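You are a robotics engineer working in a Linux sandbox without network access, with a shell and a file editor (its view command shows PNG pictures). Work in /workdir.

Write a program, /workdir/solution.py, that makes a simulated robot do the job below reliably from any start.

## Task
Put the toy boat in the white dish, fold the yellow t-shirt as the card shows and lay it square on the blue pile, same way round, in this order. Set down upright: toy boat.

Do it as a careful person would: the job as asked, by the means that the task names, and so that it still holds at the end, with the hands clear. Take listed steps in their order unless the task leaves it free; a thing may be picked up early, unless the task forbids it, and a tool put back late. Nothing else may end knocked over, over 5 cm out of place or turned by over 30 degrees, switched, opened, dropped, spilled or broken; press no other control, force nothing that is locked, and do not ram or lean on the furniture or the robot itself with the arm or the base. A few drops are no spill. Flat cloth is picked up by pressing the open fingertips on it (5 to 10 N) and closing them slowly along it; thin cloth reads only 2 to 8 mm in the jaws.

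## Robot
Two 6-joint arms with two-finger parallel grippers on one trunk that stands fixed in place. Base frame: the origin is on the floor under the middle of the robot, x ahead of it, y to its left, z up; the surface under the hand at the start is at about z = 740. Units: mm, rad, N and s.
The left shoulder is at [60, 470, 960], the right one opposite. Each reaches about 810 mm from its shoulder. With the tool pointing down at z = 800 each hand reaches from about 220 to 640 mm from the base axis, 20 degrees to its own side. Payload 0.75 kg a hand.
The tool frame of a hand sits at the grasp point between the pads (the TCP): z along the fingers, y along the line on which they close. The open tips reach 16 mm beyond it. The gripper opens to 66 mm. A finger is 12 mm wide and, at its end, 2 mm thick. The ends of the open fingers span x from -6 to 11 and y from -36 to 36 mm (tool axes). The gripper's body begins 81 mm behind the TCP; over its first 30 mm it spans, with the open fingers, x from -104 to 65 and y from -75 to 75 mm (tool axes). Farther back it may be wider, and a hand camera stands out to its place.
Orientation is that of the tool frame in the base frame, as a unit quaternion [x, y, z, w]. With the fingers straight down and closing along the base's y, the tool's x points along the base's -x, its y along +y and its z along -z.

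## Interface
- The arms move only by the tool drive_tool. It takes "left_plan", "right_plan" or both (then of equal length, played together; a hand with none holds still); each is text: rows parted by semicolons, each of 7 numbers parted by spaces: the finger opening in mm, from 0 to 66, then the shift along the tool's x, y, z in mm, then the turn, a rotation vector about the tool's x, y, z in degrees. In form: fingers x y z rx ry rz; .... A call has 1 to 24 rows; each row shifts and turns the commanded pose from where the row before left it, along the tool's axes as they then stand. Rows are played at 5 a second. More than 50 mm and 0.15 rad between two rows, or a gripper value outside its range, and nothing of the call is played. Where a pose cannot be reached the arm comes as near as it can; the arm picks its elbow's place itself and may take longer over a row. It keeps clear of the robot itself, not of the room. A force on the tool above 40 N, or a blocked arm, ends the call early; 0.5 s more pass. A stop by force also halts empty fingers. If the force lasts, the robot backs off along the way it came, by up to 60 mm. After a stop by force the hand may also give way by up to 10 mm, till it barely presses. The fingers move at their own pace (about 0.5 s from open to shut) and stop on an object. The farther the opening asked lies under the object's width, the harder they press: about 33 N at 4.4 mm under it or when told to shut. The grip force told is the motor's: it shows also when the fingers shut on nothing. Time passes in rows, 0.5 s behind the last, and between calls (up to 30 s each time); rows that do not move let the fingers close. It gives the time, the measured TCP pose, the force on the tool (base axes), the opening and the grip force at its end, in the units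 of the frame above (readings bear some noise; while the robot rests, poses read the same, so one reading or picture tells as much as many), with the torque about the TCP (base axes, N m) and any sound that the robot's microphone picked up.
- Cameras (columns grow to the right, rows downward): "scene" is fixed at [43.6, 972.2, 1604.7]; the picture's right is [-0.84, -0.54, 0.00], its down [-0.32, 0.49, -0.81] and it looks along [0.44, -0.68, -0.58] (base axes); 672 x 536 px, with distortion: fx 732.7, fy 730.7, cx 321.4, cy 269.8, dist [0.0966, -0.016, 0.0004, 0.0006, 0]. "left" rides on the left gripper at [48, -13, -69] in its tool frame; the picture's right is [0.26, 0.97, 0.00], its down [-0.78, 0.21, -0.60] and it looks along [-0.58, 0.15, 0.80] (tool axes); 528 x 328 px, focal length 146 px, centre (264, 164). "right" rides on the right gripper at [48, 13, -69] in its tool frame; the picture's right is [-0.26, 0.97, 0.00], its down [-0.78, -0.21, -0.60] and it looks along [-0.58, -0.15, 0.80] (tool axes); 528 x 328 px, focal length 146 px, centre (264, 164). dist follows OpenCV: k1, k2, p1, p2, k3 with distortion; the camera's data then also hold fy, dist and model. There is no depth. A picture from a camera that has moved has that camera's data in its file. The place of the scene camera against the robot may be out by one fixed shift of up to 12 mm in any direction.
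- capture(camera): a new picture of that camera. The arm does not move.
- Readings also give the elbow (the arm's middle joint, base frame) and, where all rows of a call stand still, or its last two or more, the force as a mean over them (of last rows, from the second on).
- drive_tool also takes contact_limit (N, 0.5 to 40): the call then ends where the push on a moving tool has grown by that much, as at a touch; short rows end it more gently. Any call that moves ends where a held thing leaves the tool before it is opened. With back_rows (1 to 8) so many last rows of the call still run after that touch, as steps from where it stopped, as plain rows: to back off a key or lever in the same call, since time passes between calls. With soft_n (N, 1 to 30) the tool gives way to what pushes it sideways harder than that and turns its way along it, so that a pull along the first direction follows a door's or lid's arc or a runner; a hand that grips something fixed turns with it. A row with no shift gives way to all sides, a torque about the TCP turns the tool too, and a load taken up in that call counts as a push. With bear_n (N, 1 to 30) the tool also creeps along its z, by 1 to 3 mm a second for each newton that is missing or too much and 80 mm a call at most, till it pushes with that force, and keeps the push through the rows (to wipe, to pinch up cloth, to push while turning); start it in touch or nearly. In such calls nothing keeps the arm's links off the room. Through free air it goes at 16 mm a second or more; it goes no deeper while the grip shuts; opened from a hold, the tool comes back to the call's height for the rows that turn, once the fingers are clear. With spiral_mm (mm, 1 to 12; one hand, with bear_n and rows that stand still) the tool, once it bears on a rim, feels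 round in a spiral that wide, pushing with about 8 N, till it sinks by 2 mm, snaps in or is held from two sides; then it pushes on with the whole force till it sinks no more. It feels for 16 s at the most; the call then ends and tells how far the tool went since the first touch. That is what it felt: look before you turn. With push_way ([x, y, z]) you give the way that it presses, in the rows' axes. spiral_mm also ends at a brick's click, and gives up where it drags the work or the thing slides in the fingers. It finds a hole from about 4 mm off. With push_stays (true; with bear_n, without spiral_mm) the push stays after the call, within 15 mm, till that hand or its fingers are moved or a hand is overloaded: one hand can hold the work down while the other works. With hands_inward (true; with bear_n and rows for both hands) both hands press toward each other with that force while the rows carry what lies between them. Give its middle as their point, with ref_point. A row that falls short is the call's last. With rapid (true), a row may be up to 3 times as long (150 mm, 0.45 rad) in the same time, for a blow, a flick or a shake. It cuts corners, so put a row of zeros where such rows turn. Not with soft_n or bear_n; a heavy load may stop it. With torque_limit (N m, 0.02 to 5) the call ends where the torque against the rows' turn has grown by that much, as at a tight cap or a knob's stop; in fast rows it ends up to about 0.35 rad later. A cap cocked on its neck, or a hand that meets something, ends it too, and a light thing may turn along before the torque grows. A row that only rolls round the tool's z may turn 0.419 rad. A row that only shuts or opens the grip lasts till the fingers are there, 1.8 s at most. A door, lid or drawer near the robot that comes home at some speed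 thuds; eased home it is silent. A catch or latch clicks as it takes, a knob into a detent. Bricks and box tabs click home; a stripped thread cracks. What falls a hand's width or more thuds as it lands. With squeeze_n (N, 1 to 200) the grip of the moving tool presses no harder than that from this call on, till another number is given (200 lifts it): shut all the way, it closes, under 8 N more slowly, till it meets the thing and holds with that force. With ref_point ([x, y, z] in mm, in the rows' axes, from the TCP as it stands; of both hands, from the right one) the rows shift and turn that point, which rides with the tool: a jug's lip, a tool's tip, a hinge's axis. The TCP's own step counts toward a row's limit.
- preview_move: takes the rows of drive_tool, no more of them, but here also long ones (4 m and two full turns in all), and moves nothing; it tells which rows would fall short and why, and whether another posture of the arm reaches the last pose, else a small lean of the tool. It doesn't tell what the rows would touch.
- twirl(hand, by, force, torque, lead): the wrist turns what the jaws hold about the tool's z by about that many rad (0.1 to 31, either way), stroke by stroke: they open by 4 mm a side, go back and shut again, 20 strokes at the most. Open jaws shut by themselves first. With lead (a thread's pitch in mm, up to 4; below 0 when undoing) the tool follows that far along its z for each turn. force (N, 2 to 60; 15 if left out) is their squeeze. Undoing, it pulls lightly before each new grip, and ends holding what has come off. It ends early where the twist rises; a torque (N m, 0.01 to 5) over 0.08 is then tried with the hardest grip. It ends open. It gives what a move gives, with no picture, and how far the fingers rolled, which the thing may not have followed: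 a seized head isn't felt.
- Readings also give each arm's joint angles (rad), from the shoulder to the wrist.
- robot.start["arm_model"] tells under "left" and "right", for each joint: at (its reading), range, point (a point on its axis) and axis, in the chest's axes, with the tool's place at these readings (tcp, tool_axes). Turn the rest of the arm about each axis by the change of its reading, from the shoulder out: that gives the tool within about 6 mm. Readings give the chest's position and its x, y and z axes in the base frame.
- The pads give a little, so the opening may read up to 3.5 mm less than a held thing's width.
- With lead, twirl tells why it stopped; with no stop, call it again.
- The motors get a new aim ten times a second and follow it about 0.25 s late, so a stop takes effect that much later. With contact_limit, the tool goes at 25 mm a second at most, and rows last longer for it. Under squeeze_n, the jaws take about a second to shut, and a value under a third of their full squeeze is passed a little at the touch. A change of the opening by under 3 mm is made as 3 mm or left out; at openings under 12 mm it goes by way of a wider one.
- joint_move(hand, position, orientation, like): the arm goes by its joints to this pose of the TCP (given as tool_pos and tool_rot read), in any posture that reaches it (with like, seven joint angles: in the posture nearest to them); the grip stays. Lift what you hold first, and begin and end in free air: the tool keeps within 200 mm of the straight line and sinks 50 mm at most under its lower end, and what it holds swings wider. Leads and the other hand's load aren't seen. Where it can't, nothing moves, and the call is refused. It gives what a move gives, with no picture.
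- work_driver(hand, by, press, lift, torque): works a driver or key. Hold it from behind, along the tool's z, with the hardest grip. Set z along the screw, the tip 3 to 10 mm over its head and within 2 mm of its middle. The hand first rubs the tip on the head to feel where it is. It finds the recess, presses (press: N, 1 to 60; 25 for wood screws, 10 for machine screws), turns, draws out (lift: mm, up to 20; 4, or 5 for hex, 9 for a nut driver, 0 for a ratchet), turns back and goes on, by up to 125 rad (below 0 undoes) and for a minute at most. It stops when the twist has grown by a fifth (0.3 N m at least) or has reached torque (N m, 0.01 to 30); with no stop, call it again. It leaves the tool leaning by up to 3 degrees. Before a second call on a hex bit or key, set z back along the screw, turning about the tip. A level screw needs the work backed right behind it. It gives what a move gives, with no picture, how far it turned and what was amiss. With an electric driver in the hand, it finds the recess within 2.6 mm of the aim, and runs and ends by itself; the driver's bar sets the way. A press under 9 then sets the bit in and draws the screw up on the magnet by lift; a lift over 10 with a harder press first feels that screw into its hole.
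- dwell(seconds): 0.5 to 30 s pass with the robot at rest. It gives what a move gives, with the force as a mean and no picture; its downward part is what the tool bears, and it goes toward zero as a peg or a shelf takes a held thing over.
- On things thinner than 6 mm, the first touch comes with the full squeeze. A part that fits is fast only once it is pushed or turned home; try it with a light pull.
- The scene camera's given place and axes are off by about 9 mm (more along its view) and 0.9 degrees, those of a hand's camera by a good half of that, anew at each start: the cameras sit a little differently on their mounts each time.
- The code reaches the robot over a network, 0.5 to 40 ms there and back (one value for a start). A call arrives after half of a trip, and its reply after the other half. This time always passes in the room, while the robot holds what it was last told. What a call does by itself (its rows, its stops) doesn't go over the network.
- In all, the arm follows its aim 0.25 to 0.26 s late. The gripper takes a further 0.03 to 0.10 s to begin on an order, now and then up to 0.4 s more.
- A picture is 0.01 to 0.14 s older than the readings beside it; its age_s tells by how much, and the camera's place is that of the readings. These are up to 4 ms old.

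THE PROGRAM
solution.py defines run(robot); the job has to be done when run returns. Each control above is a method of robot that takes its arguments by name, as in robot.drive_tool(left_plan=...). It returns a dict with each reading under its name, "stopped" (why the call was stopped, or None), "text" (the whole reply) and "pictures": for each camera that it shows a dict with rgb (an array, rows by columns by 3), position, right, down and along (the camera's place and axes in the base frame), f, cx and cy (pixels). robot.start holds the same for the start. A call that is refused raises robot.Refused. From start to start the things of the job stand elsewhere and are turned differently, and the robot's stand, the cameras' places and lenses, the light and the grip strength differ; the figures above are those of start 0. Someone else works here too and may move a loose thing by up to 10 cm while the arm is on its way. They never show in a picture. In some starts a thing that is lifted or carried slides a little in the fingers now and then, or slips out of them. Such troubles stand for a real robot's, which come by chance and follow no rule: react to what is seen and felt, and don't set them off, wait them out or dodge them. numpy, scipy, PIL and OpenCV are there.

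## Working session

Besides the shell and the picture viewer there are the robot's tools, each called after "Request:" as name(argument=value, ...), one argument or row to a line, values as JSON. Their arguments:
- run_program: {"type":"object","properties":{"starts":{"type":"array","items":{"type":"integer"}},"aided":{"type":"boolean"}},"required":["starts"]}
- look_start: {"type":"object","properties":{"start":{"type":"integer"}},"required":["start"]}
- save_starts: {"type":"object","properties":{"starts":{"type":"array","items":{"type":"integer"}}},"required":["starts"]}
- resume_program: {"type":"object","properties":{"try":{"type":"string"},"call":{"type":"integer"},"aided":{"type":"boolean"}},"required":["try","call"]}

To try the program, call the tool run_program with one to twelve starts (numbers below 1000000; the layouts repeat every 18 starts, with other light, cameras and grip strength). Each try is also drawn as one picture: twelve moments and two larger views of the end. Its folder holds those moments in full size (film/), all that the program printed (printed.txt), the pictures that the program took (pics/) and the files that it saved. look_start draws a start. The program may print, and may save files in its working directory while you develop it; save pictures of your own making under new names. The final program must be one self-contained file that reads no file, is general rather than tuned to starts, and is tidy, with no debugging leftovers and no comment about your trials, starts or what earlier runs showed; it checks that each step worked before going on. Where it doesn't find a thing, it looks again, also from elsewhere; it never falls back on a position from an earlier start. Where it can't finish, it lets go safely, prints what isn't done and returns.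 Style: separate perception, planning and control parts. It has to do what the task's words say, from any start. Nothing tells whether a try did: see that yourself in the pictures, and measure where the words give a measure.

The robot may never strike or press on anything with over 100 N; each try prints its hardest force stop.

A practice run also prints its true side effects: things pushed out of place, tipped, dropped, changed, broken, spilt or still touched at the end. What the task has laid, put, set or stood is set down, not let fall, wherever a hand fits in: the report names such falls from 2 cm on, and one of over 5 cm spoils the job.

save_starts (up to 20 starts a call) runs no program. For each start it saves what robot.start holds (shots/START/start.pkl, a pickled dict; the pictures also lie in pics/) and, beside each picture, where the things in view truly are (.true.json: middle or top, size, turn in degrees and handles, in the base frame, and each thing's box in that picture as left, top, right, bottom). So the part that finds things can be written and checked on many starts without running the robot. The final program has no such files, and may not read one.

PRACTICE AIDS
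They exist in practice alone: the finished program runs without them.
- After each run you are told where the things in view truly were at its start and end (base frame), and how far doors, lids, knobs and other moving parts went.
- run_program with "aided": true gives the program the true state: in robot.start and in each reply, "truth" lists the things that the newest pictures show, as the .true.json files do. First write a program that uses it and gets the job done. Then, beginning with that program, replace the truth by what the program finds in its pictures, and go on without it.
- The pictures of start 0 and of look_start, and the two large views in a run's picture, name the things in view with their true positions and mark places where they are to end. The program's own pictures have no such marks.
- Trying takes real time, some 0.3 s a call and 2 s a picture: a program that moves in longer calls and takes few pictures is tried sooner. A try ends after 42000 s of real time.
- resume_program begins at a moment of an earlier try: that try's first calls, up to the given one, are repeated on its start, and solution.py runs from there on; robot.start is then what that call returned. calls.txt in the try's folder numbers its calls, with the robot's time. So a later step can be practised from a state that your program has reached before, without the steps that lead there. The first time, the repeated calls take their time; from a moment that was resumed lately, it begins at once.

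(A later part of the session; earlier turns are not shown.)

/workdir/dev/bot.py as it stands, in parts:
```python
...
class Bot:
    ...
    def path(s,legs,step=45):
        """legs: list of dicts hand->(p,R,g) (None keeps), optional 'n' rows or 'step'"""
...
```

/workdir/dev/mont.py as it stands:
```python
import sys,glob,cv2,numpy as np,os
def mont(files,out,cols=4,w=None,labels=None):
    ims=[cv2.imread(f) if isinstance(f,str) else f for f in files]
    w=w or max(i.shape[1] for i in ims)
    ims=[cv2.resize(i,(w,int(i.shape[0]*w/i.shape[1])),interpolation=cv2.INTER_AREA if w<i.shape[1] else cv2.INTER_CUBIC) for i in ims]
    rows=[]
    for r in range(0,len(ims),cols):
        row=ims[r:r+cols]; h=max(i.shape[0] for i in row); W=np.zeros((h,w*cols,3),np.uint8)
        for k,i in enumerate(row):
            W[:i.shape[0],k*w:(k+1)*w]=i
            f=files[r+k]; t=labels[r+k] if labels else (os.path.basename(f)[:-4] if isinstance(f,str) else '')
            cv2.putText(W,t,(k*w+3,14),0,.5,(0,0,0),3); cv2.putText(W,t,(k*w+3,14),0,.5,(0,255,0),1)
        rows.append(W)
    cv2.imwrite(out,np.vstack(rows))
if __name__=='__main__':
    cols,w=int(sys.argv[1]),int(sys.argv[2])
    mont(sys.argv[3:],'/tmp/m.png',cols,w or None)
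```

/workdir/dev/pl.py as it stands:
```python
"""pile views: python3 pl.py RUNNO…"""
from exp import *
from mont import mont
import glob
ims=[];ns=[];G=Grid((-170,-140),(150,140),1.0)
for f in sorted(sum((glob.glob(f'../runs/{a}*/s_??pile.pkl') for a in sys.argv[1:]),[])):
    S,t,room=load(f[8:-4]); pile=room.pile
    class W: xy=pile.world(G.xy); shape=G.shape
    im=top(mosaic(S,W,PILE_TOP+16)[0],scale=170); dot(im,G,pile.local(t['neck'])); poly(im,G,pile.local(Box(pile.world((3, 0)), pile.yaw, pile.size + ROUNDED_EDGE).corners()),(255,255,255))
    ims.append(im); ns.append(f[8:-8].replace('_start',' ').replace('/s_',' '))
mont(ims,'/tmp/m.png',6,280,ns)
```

```bash
cd /workdir; for d in runs/034*; do echo == $d; grep -E "JUDGE|  size|again|TEXT|UNREACH|HANDS|^package|STOPPED|Not done|Error" $d/out.txt | cut -c1-220; done; cd dev; sed -i 's#0\[23\]\*#034*#' t60.py; python3 t60.py
```

```text
== runs/034_start101
package Box(centre=array([ 335.7, -185. ]), yaw=np.float64(0.47811071970423796), size=array([205.4, 187.8])) -3.4 [array([199.5,  57.2]), array([195.5, -78.7])]
  size [ 1.1 14.1] edges [ 3.6 -5.6 10.5  6.7] sides -11.136236 13.744582 neck [69.6 16. ] [56.3 55.   9.  14.8 68.2]
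[264 t=357.6 r=3335] JUDGE 1 0.68 its collar doesn't show in the middle
Folding the shirt again: its collar doesn't show in the middle
package Box(centre=array([ 348. , -185.7]), yaw=np.float64(0.5509906926304063), size=array([207.3, 193.4])) -1.7 [array([201.6,  62.3]), array([201.3, -81. ])]
  size [-9.9  1.5] edges [ -3.5 -12.7   4.5   2.3] sides -8.4625435 5.270159 neck [61.3 -8.9] [39.5 50.6 42.4 25.8 52.3]
[530 t=722.4 r=6476] JUDGE 2 0.52 its collar doesn't show in the middle
== runs/034_start102
package Box(centre=array([ 334.3, -155.9]), yaw=np.float64(0.38615330318462426), size=array([199. , 197.3])) -6.4 [array([203.1,  55.8]), array([193.8, -79.8])]
  size [-5.3  4.3] edges [-0.1 -1.5  3.8 -4.4] sides -10.391634 4.971165 neck [68.3 -1.6] [21.  24.9 46.3 19.3 13.7]
[235 t=305.7 r=2603] JUDGE 1 0.46 it doesn't lie square on the pile
Folding the shirt again: it doesn't lie square on the pile
package Box(centre=array([ 327.2, -124.9]), yaw=np.float64(0.3025708584948545), size=array([202.4, 193.6])) -6.6 [array([197.5,  50.9]), array([194.8, -84.3])]
  size [-13.  -2.] edges [ 0.5 -8.  -2.7 -5.1] sides -6.7136703 2.406918 neck [68.6  2.8] [52.  32.1 24.2 13.9 21.9]
[474 t=626.5 r=5580] JUDGE 2 0.52 it is not the size of the others
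== runs/034_start104
[104 t=112.1 r=555] STOPPED stopped in row 1 (left hand): the held thing left the tool; the commanded pose is now the measured one
Looking at the shirt again: the cloth slipped or the move was cut short
package Box(centre=array([ 360. , -199.5]), yaw=np.float64(0.5193824660021032), size=array([200.5, 196.6])) -0.8 [array([195.4,  60.5]), array([200.1, -75.9])]
  size [-10.7  -3.6] edges [  0.4 -18.9  -4.1   8.2] sides -10.290698 2.2751582 neck [62.  -3.1] [42.8 75.4  5.1 21.7 14.6]
[389 t=496.9 r=4596] JUDGE 1 0.75 its edges are not on the pile's
Folding the shirt again: its edges are not on the pile's
[469 t=597.6 r=5501] STOPPED stopped in row 1 (left hand): the held thing left the tool; the commanded pose is now the measured one
Looking at the shirt again: the cloth slipped or the move was cut short
[568 t=719.1 r=6390] STOPPED stopped in row 4 (right hand): the held thing left the tool; the commanded pose is now the measured one
Looking at the shirt again: the cloth slipped or the move was cut short
Not done: the t-shirt does not lie neatly on the pile (the shirt would not lie flat).
== runs/034_start105
package Box(centre=array([ 346. , -175.2]), yaw=np.float64(0.3475637172176276), size=array([204.8, 198.4])) -7.1 [array([199. ,  56.4]), array([198.2, -82.3])]
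  size [-6.2  3.1] edges [-5.3 -6.3  8.3  0. ] sides -17.167913 10.759168 neck [ 69.2 -12. ] [24.6 43.  17.2 23.3 55.5]
[242 t=302.4 r=2834] JUDGE 1 0.56 its collar doesn't show in the middle
Folding the shirt again: its collar doesn't show in the middle
package Box(centre=array([ 373.3, -157.4]), yaw=np.float64(0.503358437272979), size=array([211.6, 202.7])) -5.7 [array([206.4,  59.9]), array([200.4, -84.4])]
  size [-7.2 13.2] edges [ 7.6 -4.2  5.6 -3. ] sides -2.8332715 8.431159 neck [78.   4.5] [52.7 33.7  0.5 24.8 18.3]
[544 t=691.5 r=6291] JUDGE 2 0.53 it is not the size of the others
== runs/034_start106
package Box(centre=array([ 338. , -167.2]), yaw=np.float64(0.4779798260992516), size=array([213., 183.])) -3.0 [array([203.7,  56.1]), array([206.5, -76.5])]
  size [-11.   -4.3] edges [  3.3   3.3  -7.7 -14.2] sides -15.537383 3.7975817 neck [72.8 32.6] [ 43.9  56.9   4.2  23.5 132.2]
[266 t=355.7 r=3085] JUDGE 1 1.32 its collar doesn't show in the middle
Folding the shirt again: its collar doesn't show in the middle
package Box(centre=array([ 334.2, -165.9]), yaw=np.float64(0.43459926708209645), size=array([202.4, 180.4])) -2.9 [array([201.4,  50.5]), array([198. , -74.8])]
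  size [-12.2  -7.3] edges [  1.    0.1  -8.3 -12.3] sides -15.081247 1.538277 neck [73.6 11.7] [48.8 49.3  2.2 15.5 45.6]
[507 t=674.9 r=5946] JUDGE 2 0.49 its edges are not on the pile's
== runs/034_start90
Trying again: the fingers missed the boat
package Box(centre=array([ 345.7, -160.8]), yaw=np.float64(0.41723292791587496), size=array([200.4, 190.5])) -0.3 [array([190.7,  62.4]), array([192.4, -67.7])]
  size [ -3.3 -11.2] edges [-1.9 -6.5 -9.5  2.9] sides -14.073049 -0.38397336 neck [67.6 -1.3] [44.6 38.  33.8 34.3  9.3]
[256 t=318.0 r=2870] JUDGE 1 0.45 it is not the size of the others
Folding the shirt again: it is not the size of the others
[337 t=422.8 r=4103] STOPPED stopped in row 1 (left hand): the held thing left the tool; the commanded pose is now the measured one
Looking at the shirt again: the cloth slipped or the move was cut short
package Box(centre=array([ 363.1, -154.5]), yaw=np.float64(0.3963991552236392), size=array([210.1, 188.9])) -6.0 [array([198. ,  56.3]), array([196.5, -79.7])]
  size [-10.8 -11.6] edges [  2.6  -3.3 -15.   -8.4] sides -18.734789 6.311042 neck [71.7  7.1] [46.6 60.  58.3 26.9 55. ]
[619 t=803.0 r=6865] JUDGE 2 0.6 its edges are not on the pile's
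== runs/034_start91
Trying again: the fingers missed the boat
package Box(centre=array([ 368.3, -164.2]), yaw=np.float64(0.4125330445095006), size=array([221.9, 194.8])) -5.3 [array([214.4,  55.7]), array([211. , -80.3])]
  size [7.  8.6] edges [-2.4  2.5 10.8  4.3] sides -9.2083 14.884708 neck [75.5  3.6] [34.5 59.5 29.1 23.5  0.3]
[257 t=325.1 r=2681] JUDGE 1 0.6 its edges are not on the pile's
Folding the shirt again: its edges are not on the pile's
[268 t=338.1 r=2792] STOPPED stopped in row 3 (left hand): the held thing left the tool; the commanded pose is now the measured one
Trying again: the cloth slipped or the move was cut short
[430 t=540.8 r=4663] STOPPED stopped in row 5 (left hand): the held thing left the tool; the commanded pose is now the measured one
Looking at the shirt again: the cloth slipped or the move was cut short
Looking at the shirt again: there is no cloth between the hands
[570 t=705.4 r=6020] STOPPED stopped in row 1 (left hand): the held thing left the tool; the commanded pose is now the measured one
Looking at the shirt again: the cloth slipped or the move was cut short
Not done: the t-shirt does not lie neatly on the pile (the shirt would not lie flat).
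== runs/034_start93
package Box(centre=array([ 327.9, -184.5]), yaw=np.float64(0.5089781588392254), size=array([212.5, 184. ])) 0.7 [array([190.1,  61.4]), array([204.2, -62.2])]
  size [ 0.  -4.1] edges [-15.2  -5.4  10.7   4.9] sides -27.466259 15.300251 neck [ 74.3 -21.9] [ 16.5  65.9  38.7  37.9 105.9]
[249 t=317.8 r=2731] JUDGE 1 1.06 its collar doesn't show in the middle
Folding the shirt again: its collar doesn't show in the middle
package Box(centre=array([ 325.1, -183. ]), yaw=np.float64(0.48248464614213027), size=array([213.8, 185.4])) -1.8 [array([194.4,  65.1]), array([204.9, -69.2])]
  size [ 0.7 -6.1] edges [ -6.3 -16.8  -0.   17.3] sides -15.142054 1.3943303 neck [75.7 -8.9] [24.5 69.4 23.5  9.6 47. ]
[539 t=715.0 r=6229] JUDGE 2 0.69 its edges are not on the pile's
== runs/034_start94
[86 t=91.5 r=511] STOPPED stopped in row 1 (right hand): the held thing left the tool; the commanded pose is now the measured one
Looking at the shirt again: the cloth slipped or the move was cut short
package Box(centre=array([ 323.2, -189.7]), yaw=np.float64(0.3929622118291665), size=array([207.5, 200.9])) -4.2 [array([196.1,  65.3]), array([205.6, -76.1])]
TEXT ['left'] ['left hand out of reach, approached as far as the arm can: row 20 (row 20: joint 6 at its end (1 is at the shoulder); short by 7.0 mm and 0.105 rad)']
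[282 t=359.1 r=3577] JUDGE 1 inf the cloth slipped or the move was cut short
Folding the shirt again: the cloth slipped or the move was cut short
[305 t=381.4 r=3798] STOPPED stopped in row 4 (left hand): the held thing left the tool; the commanded pose is now the measured one
Looking at the shirt again: the cloth slipped or the move was cut short
Not done: the t-shirt does not lie neatly on the pile (the boat or the dish is out of reach).
== runs/034_start95
[59 t=62.6 r=203] STOPPED stopped in row 11 (left hand): the held thing left the tool; the commanded pose is now the measured one
Trying again: the boat slipped or the move was cut short
[74 t=76.3 r=217] STOPPED stopped in row 2 (left hand): the force on the tool passed its limit at 40 N (the readings are from after the stop); the commanded pose is now the measured one
Trying again: the boat slipped or the move was cut short
[86 t=88.6 r=229] STOPPED stopped in row 2 (left hand): the force on the tool passed its limit at 40 N (the readings are from after the stop); the commanded pose is now the measured one
[95 t=97.8 r=241] STOPPED stopped in row 1 (left hand): the force on the tool passed its limit at 40 N (the readings are from after the stop); the commanded pose is now the measured one
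package Box(centre=array([ 348. , -174.3]), yaw=np.float64(0.3992965795403678), size=array([204.9, 200.1])) -4.9 [array([197.2,  55.6]), array([198.7, -86.6])]
  size [-2.6 -0.4] edges [-8.2 -8.3  7.7  5.7] sides -9.632072 9.974975 neck [ 66.  -19.8] [10.5 39.9  6.7 33.1 76.4]
[285 t=346.5 r=3014] JUDGE 1 0.76 its collar doesn't show in the middle
Folding the shirt again: its collar doesn't show in the middle
Not done: the t-shirt does not lie neatly on the pile (the shirt would not lie flat).
== runs/034_start97
package Box(centre=array([ 362.7, -174. ]), yaw=np.float64(0.44821468291440086), size=array([199. , 188.6])) -4.2 [array([205.2,  54.3]), array([198.2, -81. ])]
  size [-8.4 -1.3] edges [-3.9 -1.6  2.5 -6.9] sides -9.115833 4.097755 neck [67.  22.7] [33.5 27.5 15.5 20.9 97.5]
[256 t=330.0 r=2940] JUDGE 1 0.97 its collar doesn't show in the middle
Folding the shirt again: its collar doesn't show in the middle
[529 t=660.3 r=6078] STOPPED stopped in row 1 (left hand): the held thing left the tool; the commanded pose is now the measured one
Looking at the shirt again: the cloth slipped or the move was cut short
Not done: the t-shirt does not lie neatly on the pile (the shirt would not lie flat).
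== runs/034_start98
package Box(centre=array([ 368.7, -162.6]), yaw=np.float64(0.39492116308398273), size=array([209.7, 181.5])) -5.9 [array([203.9,  42.7]), array([197.9, -78. ])]
  size [ 6.3 -5.6] edges [-2.4 -9.4 -3.3 15.5] sides -19.52308 3.709526 neck [74.1  9.8] [25.  61.9 24.2 25.4 50.6]
[248 t=326.3 r=2974] JUDGE 1 0.62 its edges are not on the pile's
Folding the shirt again: its edges are not on the pile's
package Box(centre=array([ 348.9, -155.9]), yaw=np.float64(0.32291461952855033), size=array([207.9, 194.6])) -6.8 [array([200.1,  53.2]), array([191.4, -88.6])]
  size [ 1.6 10.5] edges [ 4.7 -3.4  5.8  5. ] sides -4.837451 4.9015355 neck [65.   7.9] [42.2 23.1 10.4 27.9 35.8]
[513 t=675.2 r=6105] JUDGE 2 0.42 it is not the size of the others
034_start101 l open  3.0 f 33.2 t 1.9 loc [389.  42.] corner [405.  41.] yaw  -70 lean 41 dz  7  
034_start101 r open  5.3 f  3.3 t 1.9 loc [389. -74.] corner [407. -71.] yaw   40 lean 41 dz 10  
034_start101 l open  6.2 f  3.7 t 1.9 loc [378.  55.] corner [393.  55.] yaw  -70 lean 34 dz  6  
034_start101 r open  6.9 f  4.8 t 1.9 loc [399. -73.] corner [410. -72.] yaw   25 lean 34 dz  7  
034_start102 l open  2.1 f 32.8 t 1.7 loc [397.  54.] corner [415.  50.] yaw  -55 lean 48 dz  9  
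034_start102 r open  3.5 f 21.2 t 1.7 loc [400. -64.] corner [409. -66.] yaw   25 lean 31 dz  8  
034_start102 l open  3.5 f 27.2 t 1.8 loc [395.  62.] corner [403.  58.] yaw -100 lean 24 dz  5  
034_start102 r open  2.4 f 25.7 t 1.8 loc [396. -64.] corner [410. -62.] yaw   41 lean 48 dz 10  
034_start104 l open  3.5 f 33.0 t 2.4 loc [355.  58.] corner [418.  56.] yaw  -85 lean 31 dz  7  
034_start104 r open  2.6 f 31.3 t 2.4 loc [384. -62.] corner [414. -59.] yaw   40 lean 48 dz  8  
034_start105 l open  3.0 f 33.0 t 1.7 loc [401.  76.] corner [414.  73.] yaw  -71 lean 34 dz  8  
034_start105 r open  5.8 f  4.0 t 1.7 loc [404. -65.] corner [414. -66.] yaw   26 lean 31 dz  8  
034_start105 l open  3.1 f 22.7 t 1.7 loc [389.  56.] corner [400.  52.] yaw  -85 lean 41 dz  8  
034_start105 r open  3.0 f 33.7 t 1.7 loc [371. -64.] corner [394. -62.] yaw   25 lean 38 dz 10  
034_start106 l open  2.9 f 31.9 t 1.5 loc [411.  52.] corner [416.  51.] yaw -100 lean 28 dz  7  
034_start106 r open  2.2 f 13.4 t 1.5 loc [392. -73.] corner [402. -69.] yaw   40 lean 41 dz  9  
034_start106 l open  2.2 f 14.4 t 1.5 loc [405.  61.] corner [417.  57.] yaw  -55 lean 45 dz  9  
034_start106 r open  3.6 f 25.0 t 1.5 loc [405. -68.] corner [413. -69.] yaw   25 lean 31 dz  8  
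034_start90 l open  3.2 f 33.2 t 2.3 loc [396.  64.] corner [411.  59.] yaw  -70 lean 41 dz  8  
034_start90 r open  3.1 f 15.4 t 2.3 loc [402. -60.] corner [412. -58.] yaw   25 lean 34 dz  8  
034_start90 l open  3.4 f 22.7 t 1.7 loc [389.  56.] corner [398.  54.] yaw -100 lean 38 dz  5  
034_start90 r open  4.1 f 26.3 t 1.7 loc [386. -62.] corner [398. -62.] yaw   25 lean 38 dz 10  
034_start91 l open  2.9 f  6.5 t 1.5 loc [407.  59.] corner [418.  55.] yaw  -71 lean 41 dz  9  
034_start91 r open  2.2 f 12.5 t 1.5 loc [393. -67.] corner [414. -67.] yaw   26 lean 38 dz  9  
034_start93 l open  2.1 f 29.3 t 1.7 loc [380.  57.] corner [409.  54.] yaw  -55 lean 45 dz  9  
034_start93 r open  2.6 f 23.1 t 1.7 loc [395. -60.] corner [410. -58.] yaw   40 lean 34 dz  7  
034_start93 l open  3.6 f  4.5 t 1.8 loc [388.  68.] corner [416.  62.] yaw  -55 lean 41 dz  8  
034_start93 r open  2.3 f 23.5 t 1.8 loc [403. -63.] corner [414. -64.] yaw   40 lean 31 dz  7  
034_start94 l open  3.9 f 22.4 t 2.0 loc [354.  51.] corner [399.  49.] yaw  -70 lean 38 dz  9  
034_start94 r open  2.1 f  9.2 t 2.0 loc [360. -61.] corner [409. -53.] yaw   70 lean 41 dz 12  
034_start95 l open  2.9 f 32.9 t 1.9 loc [393.  59.] corner [412.  56.] yaw  -70 lean 38 dz  7  
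034_start95 r open  7.1 f  4.0 t 1.9 loc [400. -70.] corner [413. -71.] yaw   25 lean 34 dz  8  
034_start97 l open  1.1 f 19.9 t 1.5 loc [414.  69.] corner [425.  66.] yaw  -70 lean 38 dz  8  <<<<
034_start97 r open  3.5 f 20.4 t 1.5 loc [406. -61.] corner [414. -61.] yaw   26 lean 41 dz 10  
034_start97 l open  3.5 f  3.3 t 2.4 loc [406.  64.] corner [425.  66.] yaw  -71 lean 41 dz  8 FIRM 
034_start98 l open  1.8 f 32.7 t 1.9 loc [401.  68.] corner [416.  59.] yaw  -85 lean 41 dz 11  
034_start98 r open  3.1 f 32.2 t 1.9 loc [379. -57.] corner [414. -58.] yaw   25 lean 34 dz 10  
034_start98 l open  2.8 f 33.0 t 2.0 loc [404.  65.] corner [419.  61.] yaw  -70 lean 38 dz 11  
034_start98 r open  4.9 f  4.0 t 2.0 loc [401. -69.] corner [416. -70.] yaw   25 lean 38 dz 12  
hem 0 firm 0 0 10 176 miss 5 empty 4 slow 0
hem 0 firm 0 10 25 136 miss 0 empty 0 slow 2
hem 0 firm 0 25 35 50 miss 0 empty 0 slow 0
hem 0 firm 0 35 42 6 miss 0 empty 0 slow 0
hem 0 firm 1 0 10 4 miss 0 empty 0 slow 3
hem 0 firm 1 10 25 1 miss 0 empty 0 slow 1
hem 1 firm 0 10 25 1 miss 0 empty 0 slow 0
hem 1 firm 0 25 35 13 miss 0 empty 0 slow 0
hem 1 firm 0 35 42 19 miss 1 empty 0 slow 0
hem 1 firm 0 42 60 5 miss 0 empty 0 slow 0
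hem 1 firm 1 35 42 1 miss 0 empty 0 slow 0
```

```bash
cd /workdir/dev; python3 pl.py 034
```

```text
(no output)
```

View /tmp/m.png

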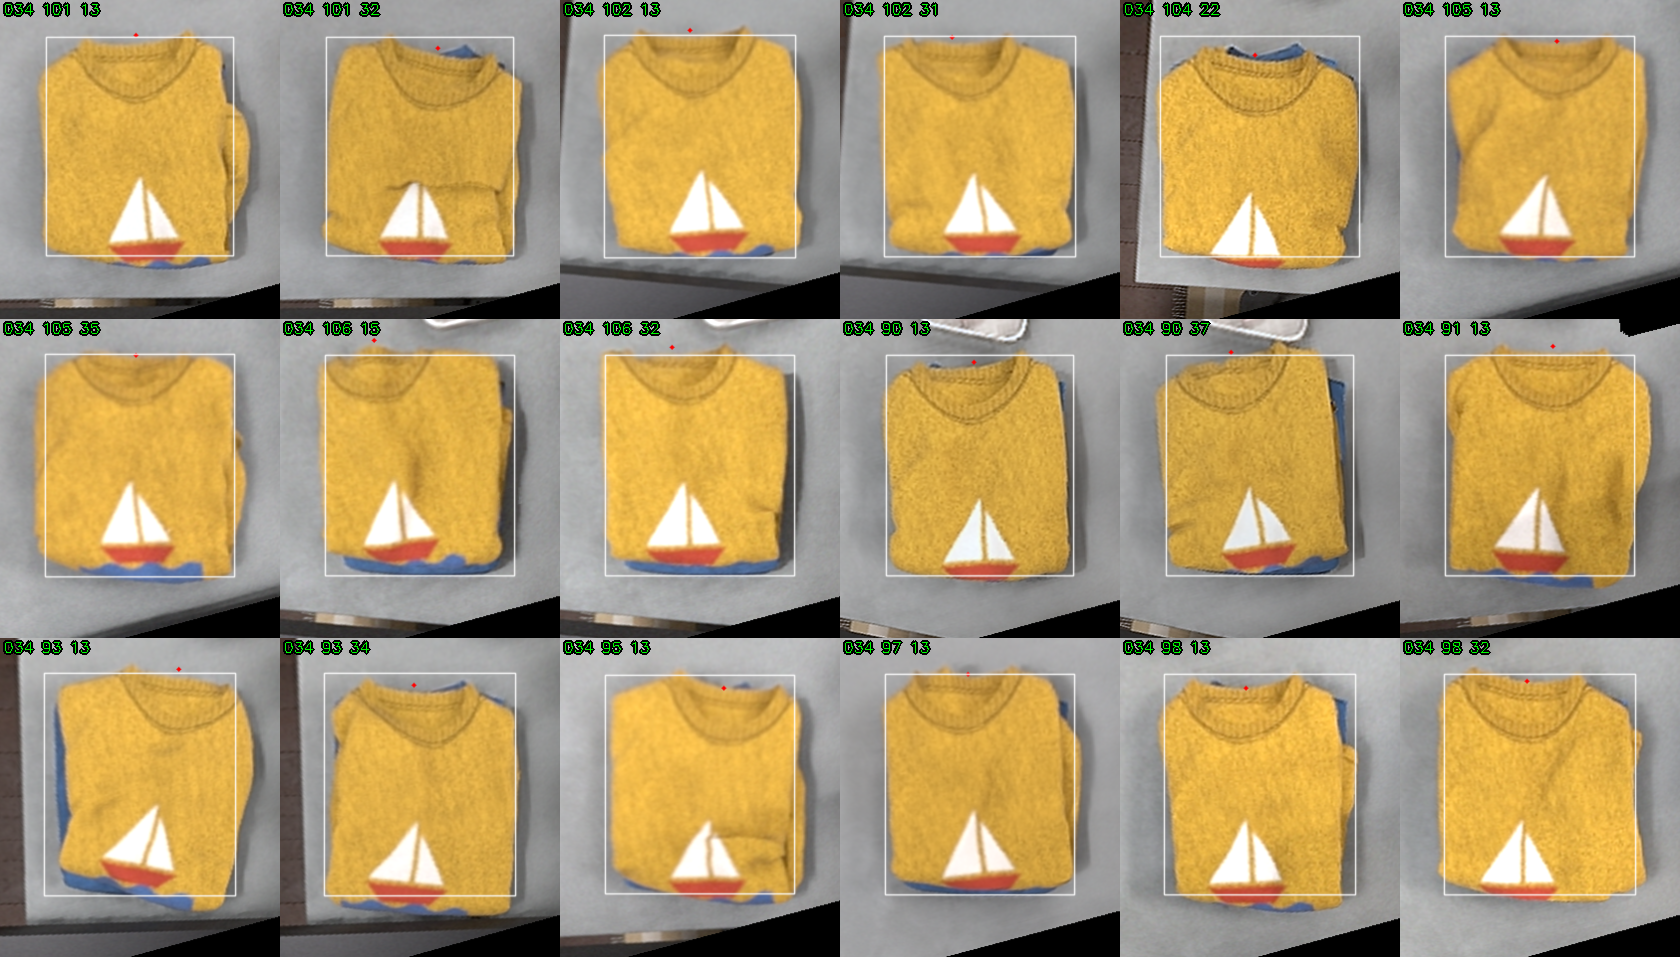

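```bash
cd /workdir; head -60 runs/034_start95/out.txt | cut -c1-260; grep -n "boat\|dish" runs/034_start95/out.txt | tail -8 | cut -c1-260; sed -n 56,100p runs/034_start95/texts.log | cut -c1-200 | head -50; ls runs/034_start95/pics | head -60 | tr '\n' ' '; sed -n 1,216p dev/src/p45_find.py
```

```text
[32 t=21.9 r=44] surveyed Box(centre=array([337.8, 304.7]), yaw=np.float64(0.0), size=array([220.5, 187.5])) {'name': 'folded blue t-shirt', 'centre': [342.0, 315.0, 771.0], 'size': [189.0, 229.0, 21.0], 'yaw': -92.0, 'tilt': 0, 'foot_top_z': [761.0, 782.0]}
dish Box(centre=array([653.8, 171.2]), yaw=np.float64(0.9773843811168246), size=array([121.,  96.])) [651.0, 177.0, 751.0]
boat UprightBoat(centre=array([ 419.3, -202.4]), yaw=np.float64(-2.303834612632515), size=array([59.5, 27. ])) [421.0, -201.0, 757.0]
grip 27.1 [ 2.6 -0.3  2.2]
down 27.1 [2.1 1.8 1.3] [-5.9 -9.3  3.4]
dish Box(centre=array([653.8, 171.2]), yaw=np.float64(0.9773843811168246), size=array([121.,  96.])) [651.0, 177.0, 751.0]
boat UprightBoat(centre=array([462. ,  16.4]), yaw=np.float64(-3.141592653589793), size=array([59.5, 27. ])) [462.0, 22.0, 757.0]
grip 27.1 [-0.8 -0.9  2.3]
[59 t=62.6 r=203] STOPPED stopped in row 11 (left hand): the held thing left the tool; the commanded pose is now the measured one
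Trying again: the boat slipped or the move was cut short
dish Box(centre=array([653.8, 171.2]), yaw=np.float64(0.9773843811168246), size=array([121.,  96.])) [651.0, 177.0, 751.0]
boat UprightBoat(centre=array([585.6, 112.7]), yaw=np.float64(2.8623399732707004), size=array([59.5, 27. ])) [584.0, 118.0, 757.0]
[74 t=76.3 r=217] STOPPED stopped in row 2 (left hand): the force on the tool passed its limit at 40 N (the readings are from after the stop); the commanded pose is now the measured one
grip 46.2 [10.  -0.7 20.3]
Trying again: the boat slipped or the move was cut short
dish Box(centre=array([662.5, 165. ]), yaw=np.float64(0.9773843811168246), size=array([121.,  96.])) [659.0, 171.0, 751.0]
boat UprightBoat(centre=array([586.1, 120.6]), yaw=np.float64(2.722713633111154), size=array([59.5, 27. ])) [584.0, 126.0, 757.0]
[86 t=88.6 r=229] STOPPED stopped in row 2 (left hand): the force on the tool passed its limit at 40 N (the readings are from after the stop); the commanded pose is now the measured one
grip 17.0 [ 6.7 -4.  17.6]
rim 16 [122. 135. 150. 162.]
down 17.0 [ 6.1 -3.3 19.9] [-13.    5.7  25.6]
[95 t=97.8 r=241] STOPPED stopped in row 1 (left hand): the force on the tool passed its limit at 40 N (the readings are from after the stop); the commanded pose is now the measured one
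dish Box(centre=array([678.8, 167.5]), yaw=np.float64(0.9773843811168246), size=array([121.,  96.])) [675.0, 173.0, 751.0]
boat UprightBoat(centre=array([667. , 161.3]), yaw=np.float64(2.722713633111154), size=array([59.5, 27. ])) [658.0, 169.0, 771.0]
best_frame [ 242. -318.] 28.0 24.181794634029504
best_frame [ 242. -318.] 31.0 27.936199740829665
best_frame [ 242. -312.] 34.0 28.43694326442124
best_frame [640. -70.] 10.0 71.5030428645346
whole Frame(centre=array([ 366.3, -384.2]), yaw=np.float64(1.3846579014966292)) 0.18 False
hem fit - None print 324.0
[107 t=107.7 r=253] 01tips [[301.0, -14.0, 742.0], [320.0, -104.0, 742.0], [347.0, -134.0, 741.0], [327.0, 48.0, 741.0]] [459.0, -70.0, 742.0] 813.0
  shut 1.5 ('left', 2.1, 32.9, array([297.9,  36. , 740. ]), array([ 1. , -0.2,  2.2]), -135, 0) ('right', 2.1, 25.5, array([ 361.5, -133.5,  740. ]), array([-0.7,  2.8,  3.1]), -23, 14) 
   stretch 297 286
   stretch 322 308
   stretch 347 331
   stretch 372 357
   stretch 397 384
   stretch 422 405
   stretch 447 427
   stretch 472 442
   stretch 497 456
[124 t=127.2 r=590] stretch [[444.0, 87.0, 928.0], [508.0, -211.0, 923.0], [540.0, -325.0, 1179.0], [429.0, 147.0, 1133.0]] [523.0, -89.0, 1088.0] [ 443.2  132.1 1186.4] [ 537.5 -314.2 1189.2] [2.1, 2.1]
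whole Frame(centre=array([ 374.5, -334.5]), yaw=np.float64(1.5009581553654416)) 0.29 False
hem fit F Frame(centre=array([ 120.9, -165. ]), yaw=np.float64(0.2612185447565642)) print 0.0
[136 t=140.2 r=708] 03hem [[491.0, 100.0, 743.0], [573.0, -205.0, 744.0], [362.0, -343.0, 743.0], [309.0, 114.0, 745.0]] [427.0, -112.0, 747.0] 771.0
  shut 1.6 ('left', 2.3, 32.8, array([483.3,  78.6, 740. ]), array([ 0.1, -3.2,  1.6]), -30, 0) ('right', 3.8, 7.9, array([ 556.5, -194.5,  740. ]), array([-0.2,  3.1,  2. ]), 60, 0) 
[144 t=153.5 r=879] hem [[169.0, -191.0, 1178.0], [308.0, -452.0, 1187.0], [318.0, -466.0, 850.0], [146.0, -130.0, 854.0]] [256.0, -336.0, 788.0] [ 169.1 -192.9 1179.4] [ 303.8 -447.5 1188.4] [2.1, 3.8]
whole Frame(centre=array([ 250.2, -329.2]), yaw=np.float64(0.5240961679001785)) 0.95 True
[156 t=167.7 r=987] 05flat [[538.0, 10.0, 749.0], [694.0, -247.0, 743.0], [424.0, -406.0, 741.0], [218.0, -82.0, 741.0]] [263.0, -323.0, 742.0] 769.0
dish Box(centre=array([678.8, 167.5]), yaw=np.float64(0.9773843811168246), size=array([121.,  96.])) [675.0, 173.0, 751.0]
boat UprightBoat(centre=array([664.4, 161.8]), yaw=np.float64(2.722713633111154), size=array([59.5, 27. ])) [658.0, 169.0, 771.0]
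frame [ 250.7 -332.3] 30.8 0.9 40:105/148 80:198/189 120:239/184 160:215/174 200:159/155 240:157/155 280:157/156 320:156/156 360:156/158 400:156/157
[164 t=175.4 r=995] 06fold [[538.0, 10.0, 749.0], [694.0, -247.0, 743.0], [424.0, -406.0, 741.0], [218.0, -82.0, 741.0]] [263.0, -323.0, 742.0] 769.0
strip Frame(centre=array([ 250.7, -332.3]), yaw=np.float64(0.5382265265563351)) [35. 90.] 0 -5
  shut 1.8 ('right', 2.9, 23.6, array([235.9, -76.3, 740. ]), array([ 0. , -1.6,  4. ]), 16, 24) ('left', 2.1, 33.0, array([528.8,   4.5, 740. ]), array([ 2.7, -6.2,  4.5]), -29, 24) 
turn in {'right': array([112.6, 228.9]), 'left': array([414.4, 141.3])} {'right': (array([110.6,   7.2]), array([0., 0.])), 'left': (array([412.4,  27.4]), array([0., 0.]))}
frame [ 237.4 -235.3] 30.0 0.94 40:97/154 80:108/199 120:97/191 160:89/182 200:91/157 240:92/156 280:94/157 320:92/156 360:87/158 400:81/157
[181 t=199.7 r=1220] 07fold [[590.0, -4.0, 757.0], [681.0, -160.0, 751.0], [420.0, -329.0, 741.0], [325.0, -191.0, 767.0]] [248.0, -228.0, 742.0] 770.0
  shut 1.7 ('right', 2.5, 32.5, array([ 639.8, -172.9,  740. ]), array([7.1, 4.6, 5. ]), 30, 21) 
turn in {'right': array([ 385. , -147.3])} {'right': (array([383. , -29.5]), array([ 0., -0.]))}
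16:dish Box(centre=array([662.5, 165. ]), yaw=np.float64(0.9773843811168246), size=array([121.,  96.])) [659.0, 171.0, 751.0]
17:boat UprightBoat(centre=array([586.1, 120.6]), yaw=np.float64(2.722713633111154), size=array([59.5, 27. ])) [584.0, 126.0, 757.0]
23:dish Box(centre=array([678.8, 167.5]), yaw=np.float64(0.9773843811168246), size=array([121.,  96.])) [675.0, 173.0, 751.0]
24:boat UprightBoat(centre=array([667. , 161.3]), yaw=np.float64(2.722713633111154), size=array([59.5, 27. ])) [658.0, 169.0, 771.0]
50:dish Box(centre=array([678.8, 167.5]), yaw=np.float64(0.9773843811168246), size=array([121.,  96.])) [675.0, 173.0, 751.0]
51:boat UprightBoat(centre=array([664.4, 161.8]), yaw=np.float64(2.722713633111154), size=array([59.5, 27. ])) [658.0, 169.0, 771.0]
211:    fold_and_stack(bench, boat_job)
220:[593 t=706.9 r=5995] end {'name': 'toy boat', 'centre': [658.0, 169.0, 771.0], 'size': [60.0, 28.0, 35.0], 'yaw': 155.0, 'tilt': 17, 'foot_top_z': [745.0, 796.0]}
86 drive_tool  | stops so far: 2, the hardest at 40 N / stopped in row 2 (left hand): the force on the tool passed its limit at 40 N (the readings are from after the stop); the commanded pose is now t
87 drive_tool squeeze_n | stops so far: 2, the hardest at 40 N
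88 drive_tool  | stops so far: 2, the hardest at 40 N
90 drive_tool  | stops so far: 2, the hardest at 40 N
91 drive_tool  | stops so far: 2, the hardest at 40 N
92 drive_tool  | stops so far: 2, the hardest at 40 N
93 drive_tool  | stops so far: 2, the hardest at 40 N
94 drive_tool  | stops so far: 2, the hardest at 40 N
95 drive_tool squeeze_n | stops so far: 3, the hardest at 40 N / stopped in row 1 (left hand): the force on the tool passed its limit at 40 N (the readings are from after the stop); the commanded pose
96 drive_tool  | stops so far: 3, the hardest at 40 N
97 joint_move hand position orientation | stops so far: 3, the hardest at 40 N
98 drive_tool rapid | stops so far: 3, the hardest at 40 N
100 drive_tool rapid | stops so far: 3, the hardest at 40 N
102 drive_tool rapid | stops so far: 3, the hardest at 40 N
105 drive_tool rapid | stops so far: 3, the hardest at 40 N
108 drive_tool rapid | stops so far: 3, the hardest at 40 N
109 drive_tool  | stops so far: 3, the hardest at 40 N
110 drive_tool  | stops so far: 3, the hardest at 40 N
111 drive_tool  | stops so far: 3, the hardest at 40 N
112 drive_tool bear_n | stops so far: 3, the hardest at 40 N
113 drive_tool  | stops so far: 3, the hardest at 40 N
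114 drive_tool  | stops so far: 3, the hardest at 40 N
115 drive_tool  | stops so far: 3, the hardest at 40 N
116 drive_tool  | stops so far: 3, the hardest at 40 N
117 drive_tool  | stops so far: 3, the hardest at 40 N
118 drive_tool  | stops so far: 3, the hardest at 40 N
119 drive_tool  | stops so far: 3, the hardest at 40 N
120 drive_tool  | stops so far: 3, the hardest at 40 N
121 drive_tool  | stops so far: 3, the hardest at 40 N
122 drive_tool  | stops so far: 3, the hardest at 40 N
123 drive_tool  | stops so far: 3, the hardest at 40 N
125 drive_tool  | stops so far: 3, the hardest at 40 N
126 drive_tool  | stops so far: 3, the hardest at 40 N
127 drive_tool  | stops so far: 3, the hardest at 40 N
128 joint_move hand position orientation | stops so far: 3, the hardest at 40 N
129 drive_tool  | stops so far: 3, the hardest at 40 N
130 joint_move hand position orientation | stops so far: 3, the hardest at 40 N
131 drive_tool rapid | stops so far: 3, the hardest at 40 N
134 drive_tool rapid | stops so far: 3, the hardest at 40 N
137 drive_tool rapid | stops so far: 3, the hardest at 40 N
138 drive_tool  | stops so far: 3, the hardest at 40 N
139 drive_tool  | stops so far: 3, the hardest at 40 N
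140 drive_tool  | stops so far: 3, the hardest at 40 N
141 drive_tool bear_n | stops so far: 3, the hardest at 40 N
142 drive_tool  | stops so far: 3, the hardest at 40 N
000_left.json 000_left.png 000_right.json 000_right.png 000_scene.json 000_scene.png 004_left.json 004_left.png 005_right.json 005_right.png 007_left.json 007_left.png 008_right.json 008_right.png 011_left.json 011_left.png 012_right.json 012_right.png 014_left.json 014_left.png 015_right.json 015_right.png 017_left.json 017_left.png 018_right.json 018_right.png 021_left.json 021_left.png 022_right.json 022_right.png 024_left.json 024_left.png 025_right.json 025_right.png 027_left.json 027_left.png 028_right.json 028_right.png 031_left.json 031_left.png 032_right.json 032_right.png 034_left.json 034_left.png 035_right.json 035_right.png 038_left.json 038_left.png 040_right.json 040_right.png 057_left.json 057_left.png 059_left.json 059_left.png 074_left.json 074_left.png 076_left.json 076_left.png 079_left.json 079_left.png # ======================================================================================
# Perception: the things on the table
# ======================================================================================

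class Placed:
    """Converts between the table's axes and those of a thing with a `centre` and a `yaw`."""

    def local(self, points):
        return turned(np.asarray(points)[..., :2] - self.centre, -self.yaw)

    def world(self, points):
        return self.centre + turned(points, self.yaw)


class Frame(Placed, namedtuple("Frame", "centre yaw")):
    """Level axes."""


class Box(Placed, namedtuple("Box", "centre yaw size")):
    """A level rectangle; its first side runs along `yaw`."""

    @classmethod
    def around(cls, points):
        centre, size, angle = cv2.minAreaRect(np.asarray(points, np.float32))
        box = cls(np.array(centre), np.radians(angle), np.array(size))
        return box if size[0] >= size[1] else cls(box.centre, box.yaw + np.pi / 2, box.size[::-1])

    def reversed(self):
        return self._replace(yaw=wrap(self.yaw + np.pi))

    def corners(self, margin=0.0):
        return self.world(np.array([[1, 1], [1, -1], [-1, -1], [-1, 1]]) * (self.size / 2 + margin))

    def distance(self, points):
        """Distance to the rectangle's outline, negative inside it."""
        beyond = np.abs(self.local(points)) - self.size / 2
        return norm(np.maximum(beyond, 0)) + np.minimum(beyond.max(axis=-1), 0)


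class UprightBoat(Box):
    """The box of a boat whose deck and cabin show from above."""


def excess(picture, channel, over):
    """By which share of it one colour channel exceeds another."""
    return (picture[..., channel] - picture[..., over]) / (np.maximum(picture[..., channel], 0) + 0.05)


def is_red(picture):
    return excess(picture, 0, 1) > 0.45


def is_blue(picture):
    return excess(picture, 2, 0) > 0.3


def is_yellow(picture):
    return (excess(picture, 1, 2) > 0.37) & ~is_red(picture)


def blobs(mask):
    labels, count = ndimage.label(mask)
    return [labels == label for label in range(1, count + 1)]


def hull(grid, mask):
    return cv2.convexHull(grid.xy[mask].astype(np.float32))[:, 0].astype(float)


ROOM = Grid((40, -860), (960, 700), 4.0)
BENCH = Grid((120, -620), (840, 580), 2.5)
DISH_SIZE, DISH_CORNER = np.array([121.0, 96.0]), 18.0
DECK_Z = TABLE_Z + 15
HULL_PLAN = [(-29.5, 12.5), (8, 13.5), (30, 2), (30, -2), (8, -13.5), (-29.5, -12.5)]
CABIN_PLAN = [(-22, 9.5), (3.5, 9.5), (3.5, -9.5), (-22, -9.5)]


def find_table(shots):
    """The outline of the table top."""
    picture, _ = mosaic(shots, ROOM, TABLE_Z)
    level = picture.max(axis=2)
    pale = (level > 0.55) & (level - picture.min(axis=2) < 0.16 * level)
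    top = largest(ROOM.opened(pale | is_blue(picture) | is_yellow(picture), 24))
    return hull(ROOM, top) if top.any() else None


def find_card(points):
    """The ground that the leaning card stands on, from points on its printed face."""
    points = points[(points[:, 2] > TABLE_Z + 40) & (points[:, 2] < TABLE_Z + 280) & (norm(points[:, :2]) < 1200)]
    if len(points) < 60:
        return None
    trios = points[np.random.default_rng(0).integers(len(points), size=(300, 3))]
    normals = np.cross(trios[:, 1] - trios[:, 0], trios[:, 2] - trios[:, 0])
    near = np.abs(((points[:, None] - trios[:, 0]) * unit(normals)).sum(axis=2)) < 8
    face = points[near[:, np.argmax(near.sum(axis=0) * (norm(normals) > 1))]]
    middle = face.mean(axis=0)
    normal = np.linalg.svd(face - middle, full_matrices=False)[2][2]
    normal *= np.sign(-normal[:2] @ middle[:2])
    back = -unit(normal[:2])
    foot = middle[:2] - back * (middle[2] - TABLE_Z) * normal[2] / norm(normal[:2])
    low, high = np.percentile((face[:, :2] - foot) @ left_of(back), [1, 99])
    return Box(foot + back * 85 + left_of(back) * (low + high) / 2, heading(back), np.array([170, high - low + 90]))


def find_pile(shots, z):
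    """The top shirt of the blue pile; the box's yaw points to its collar."""
    rough = largest(ROOM.opened(is_blue(mosaic(shots, ROOM, z)[0]), 32))
    if ROOM.area(rough) < 15000:
        return None
    grid = Grid.around(ROOM.xy[rough].mean(axis=0), 210, 1.5)
    picture, _ = mosaic(shots, grid, z)
    blue = largest(grid.opened(is_blue(picture), 4))
    lit = picture[..., 2] > 0.55 * np.median(picture[blue, 2])
    top = ndimage.binary_fill_holes(largest(grid.opened(blue & lit, 4)))
    pile = Box.around(grid.xy[top])
    along, across = np.moveaxis(pile.local(grid.xy), -1, 0)
    neckline = grid.fill(hull(grid, top)) & ~top & (np.abs(across) < pile.size[1] / 4)
    return pile if np.sign(along[neckline]).sum() > 0 else pile.reversed()


def whiteness(shots, grid):
    """How bright the table is at the height of the dish's rim, and where that is seen."""
    picture, quality = mosaic(shots, grid, TABLE_Z + 18)
    return cv2.GaussianBlur(picture.min(axis=2), None, 0.7), quality > 0


def along_sides(box, margin):
    """Points along each of a box's four sides, so far outside them."""
    corners = box.corners(margin)
    return np.linspace(corners, np.roll(corners, 1, axis=0), 14)[2:-2]


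def find_dish(shots, grid, keep_out):
    """The place where the dish's outline best follows a sharp step from bright inside to darker outside."""
    white, seen = whiteness(shots, grid)
    fine, coarse = (cv2.GaussianBlur(np.log(np.maximum(white, 0.3)), None, blur / grid.cell) for blur in (1.5, 6.0))
    slope = np.array(np.gradient(fine - coarse, grid.cell)) * (grid.depth(seen & (white > 0.35)) > 4)
    slope /= np.hypot(*slope) + 0.012
    allowed = np.all([thing.distance(grid.xy) > 30 for thing in keep_out], axis=0)
    stencil, best, best_match = Grid.around((0, 0), 80, grid.cell), None, 0.44
    for yaw, corner in itertools.product(np.radians(np.arange(0, 180, 4)), (DISH_CORNER, DISH_CORNER + 1.5)):
        outside = Box(np.zeros(2), yaw, DISH_SIZE - 2 * DISH_CORNER).distance(stencil.xy) - corner
        band = np.exp(-(outside / 2) ** 2)
        inward = -np.array(np.gradient(outside, grid.cell)) * band / band.sum()
        match = sum(cv2.filter2D(slope[k], -1, inward[k], borderType=cv2.BORDER_CONSTANT) for k in (0, 1)) * allowed
        if match.max() > best_match:
            best, best_match = Box(grid.xy.reshape(-1, 2)[match.argmax()], yaw, DISH_SIZE), match.max()
    DBG.match = best_match  #DBG
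    return best


def rim_shows(shot, dish):
    """Whether the dish is still in its place, from a close picture that shows only part of it."""
    grid = Grid.around(dish.centre, 110, 1.0)
    white, seen = whiteness([shot], grid)
    across = np.array([along_sides(dish, margin) for margin in range(-14, 15, 2)])
    shown = (grid.sample(seen & (white > 0.35), across) > 0.99).all(axis=0)
    profile = grid.sample(white, across[:, shown])
    steps = (profile[:-3] / profile[3:]).max(axis=0)
    print('rim', shown.sum(), np.round(np.percentile(steps, [10, 30, 50, 70]) * 100) if shown.any() else None)  #DBG
    return shown.sum() < 5 or np.median(steps) > 1.2


def boat_stencil(grid, yaw, slant):
    """Where an upright boat shows red at its deck's level; `slant` is how far a point seems to move for each mm up."""
    def outline(plan, rise):
        points = turned(plan, yaw)
        return grid.fill(cv2.convexHull(np.float32([*points, *(points + slant * rise)]))[:, 0])

    return np.float32(outline(HULL_PLAN, TABLE_Z - DECK_Z) & ~outline(CABIN_PLAN, 12))


def find_boat(shots, grid):
    """The boat, from a red blob of its size that isn't a print on the shirt; or None. Its yaw points to the bow."""
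    picture, _ = mosaic(shots, grid, DECK_Z)
    hulls = []
    for blob in blobs(grid.closed(is_red(picture), 10)):
        if grid.area(blob) > 200:
            box = Box.around(grid.xy[blob])
            around = np.abs(box.distance(grid.xy) - 12) < 8
            if 25 < box.size[0] < 100 and 12 < box.size[1] < 60 and is_yellow(picture[around]).mean() < 0.5:
                hulls.append(box)
    if not hulls:
        return None
    rough = max(hulls, key=lambda box: box.size.prod()).centre
    near, stencil = Grid.around(rough, 70, 1.0), Grid.around((0, 0), 42, 1.0)
    shot = max(shots, key=lambda shot: flatten(shot, near, DECK_Z)[1].mean())
    red, sight = np.float32(is_red(flatten(shot, near, DECK_Z)[0])), at_height(rough, DECK_Z) - shot.position
    yaws = np.radians(np.arange(-180, 180, 4))
    match = np.array([cv2.matchTemplate(red, boat_stencil(stencil, yaw, -sight[:2] / sight[2]), cv2.TM_CCORR_NORMED)
                      for yaw in yaws])
    turn, *cell = np.unravel_index(match.argmax(), match.shape)
    DBG.match = match.max()  #DBG
    hull_box = Box(near.xy[tuple(cell)] - stencil.low, yaws[turn], np.ptp(HULL_PLAN, axis=0))
    return UprightBoat(*hull_box) if match.max() > 0.75 else hull_box


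def find_yellow(shots, room, z):
    """Where the yellow shirt lies, as a mask on the ROOM grid."""
    yellow = is_yellow(mosaic(shots, ROOM, z)[0]) & (room.card.distance(ROOM.xy) > 0)
    yellow &= ROOM.depth(ROOM.fill(room.table)) > -40
    return ndimage.binary_fill_holes(largest(ROOM.closed(ROOM.opened(yellow, 8), 8)))


Room = namedtuple("Room", "table card pile dish")


def find_room(shots, points):
    """The things that the arms must keep clear of; None if one of them isn't found."""
    table, card, pile = find_table(shots), find_card(points), find_pile(shots, PILE_TOP)
    if table is None or card is None or pile is None:
        return None
    dish = find_dish(shots, BENCH, [card, pile])
    return dish and Room(table, card, pile, dish)
```

```bash
cd /workdir; ls runs/034_start95/pics/*.png | sed -n 24,50p | tr '\n' ' '; python3 - <<'E'
import sys,glob,cv2
sys.path.insert(0,'dev')
from mont import mont
fs=sorted(glob.glob('runs/034_start95/pics/*.png'))
fs=[f for f in fs if 70<int(f.split('/')[-1][:3])<135][:12]
mont([cv2.imread(f) for f in fs],'/tmp/m.png',3,528,[f[-16:] for f in fs])
E
grep -h "^\[.*end {" runs/03*/out.txt | grep -o "tilt': [0-9]*" | sort | uniq -c; grep -c "boat slipped" runs/0[23]*/out.txt | grep -v ":0"
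```

```text
runs/034_start95/pics/038_left.png runs/034_start95/pics/040_right.png runs/034_start95/pics/057_left.png runs/034_start95/pics/059_left.png runs/034_start95/pics/074_left.png runs/034_start95/pics/076_left.png runs/034_start95/pics/079_left.png runs/034_start95/pics/093_left.png runs/034_start95/pics/095_left.png runs/034_start95/pics/097_left.png runs/034_start95/pics/104_left.png runs/034_start95/pics/115_left.png runs/034_start95/pics/117_left.png runs/034_start95/pics/120_left.png runs/034_start95/pics/121_right.png runs/034_start95/pics/123_left.png runs/034_start95/pics/124_right.png runs/034_start95/pics/144_scene.png runs/034_start95/pics/153_left.png runs/034_start95/pics/154_right.png runs/034_start95/pics/156_left.png runs/034_start95/pics/157_right.png runs/034_start95/pics/167_scene.png runs/034_start95/pics/176_left.png runs/034_start95/pics/177_right.png runs/034_start95/pics/179_left.png runs/034_start95/pics/180_right.png      59 tilt': 0
      1 tilt': 17
runs/030_start24/out.txt:1
runs/033_start84/out.txt:1
runs/034_start95/out.txt:2
```

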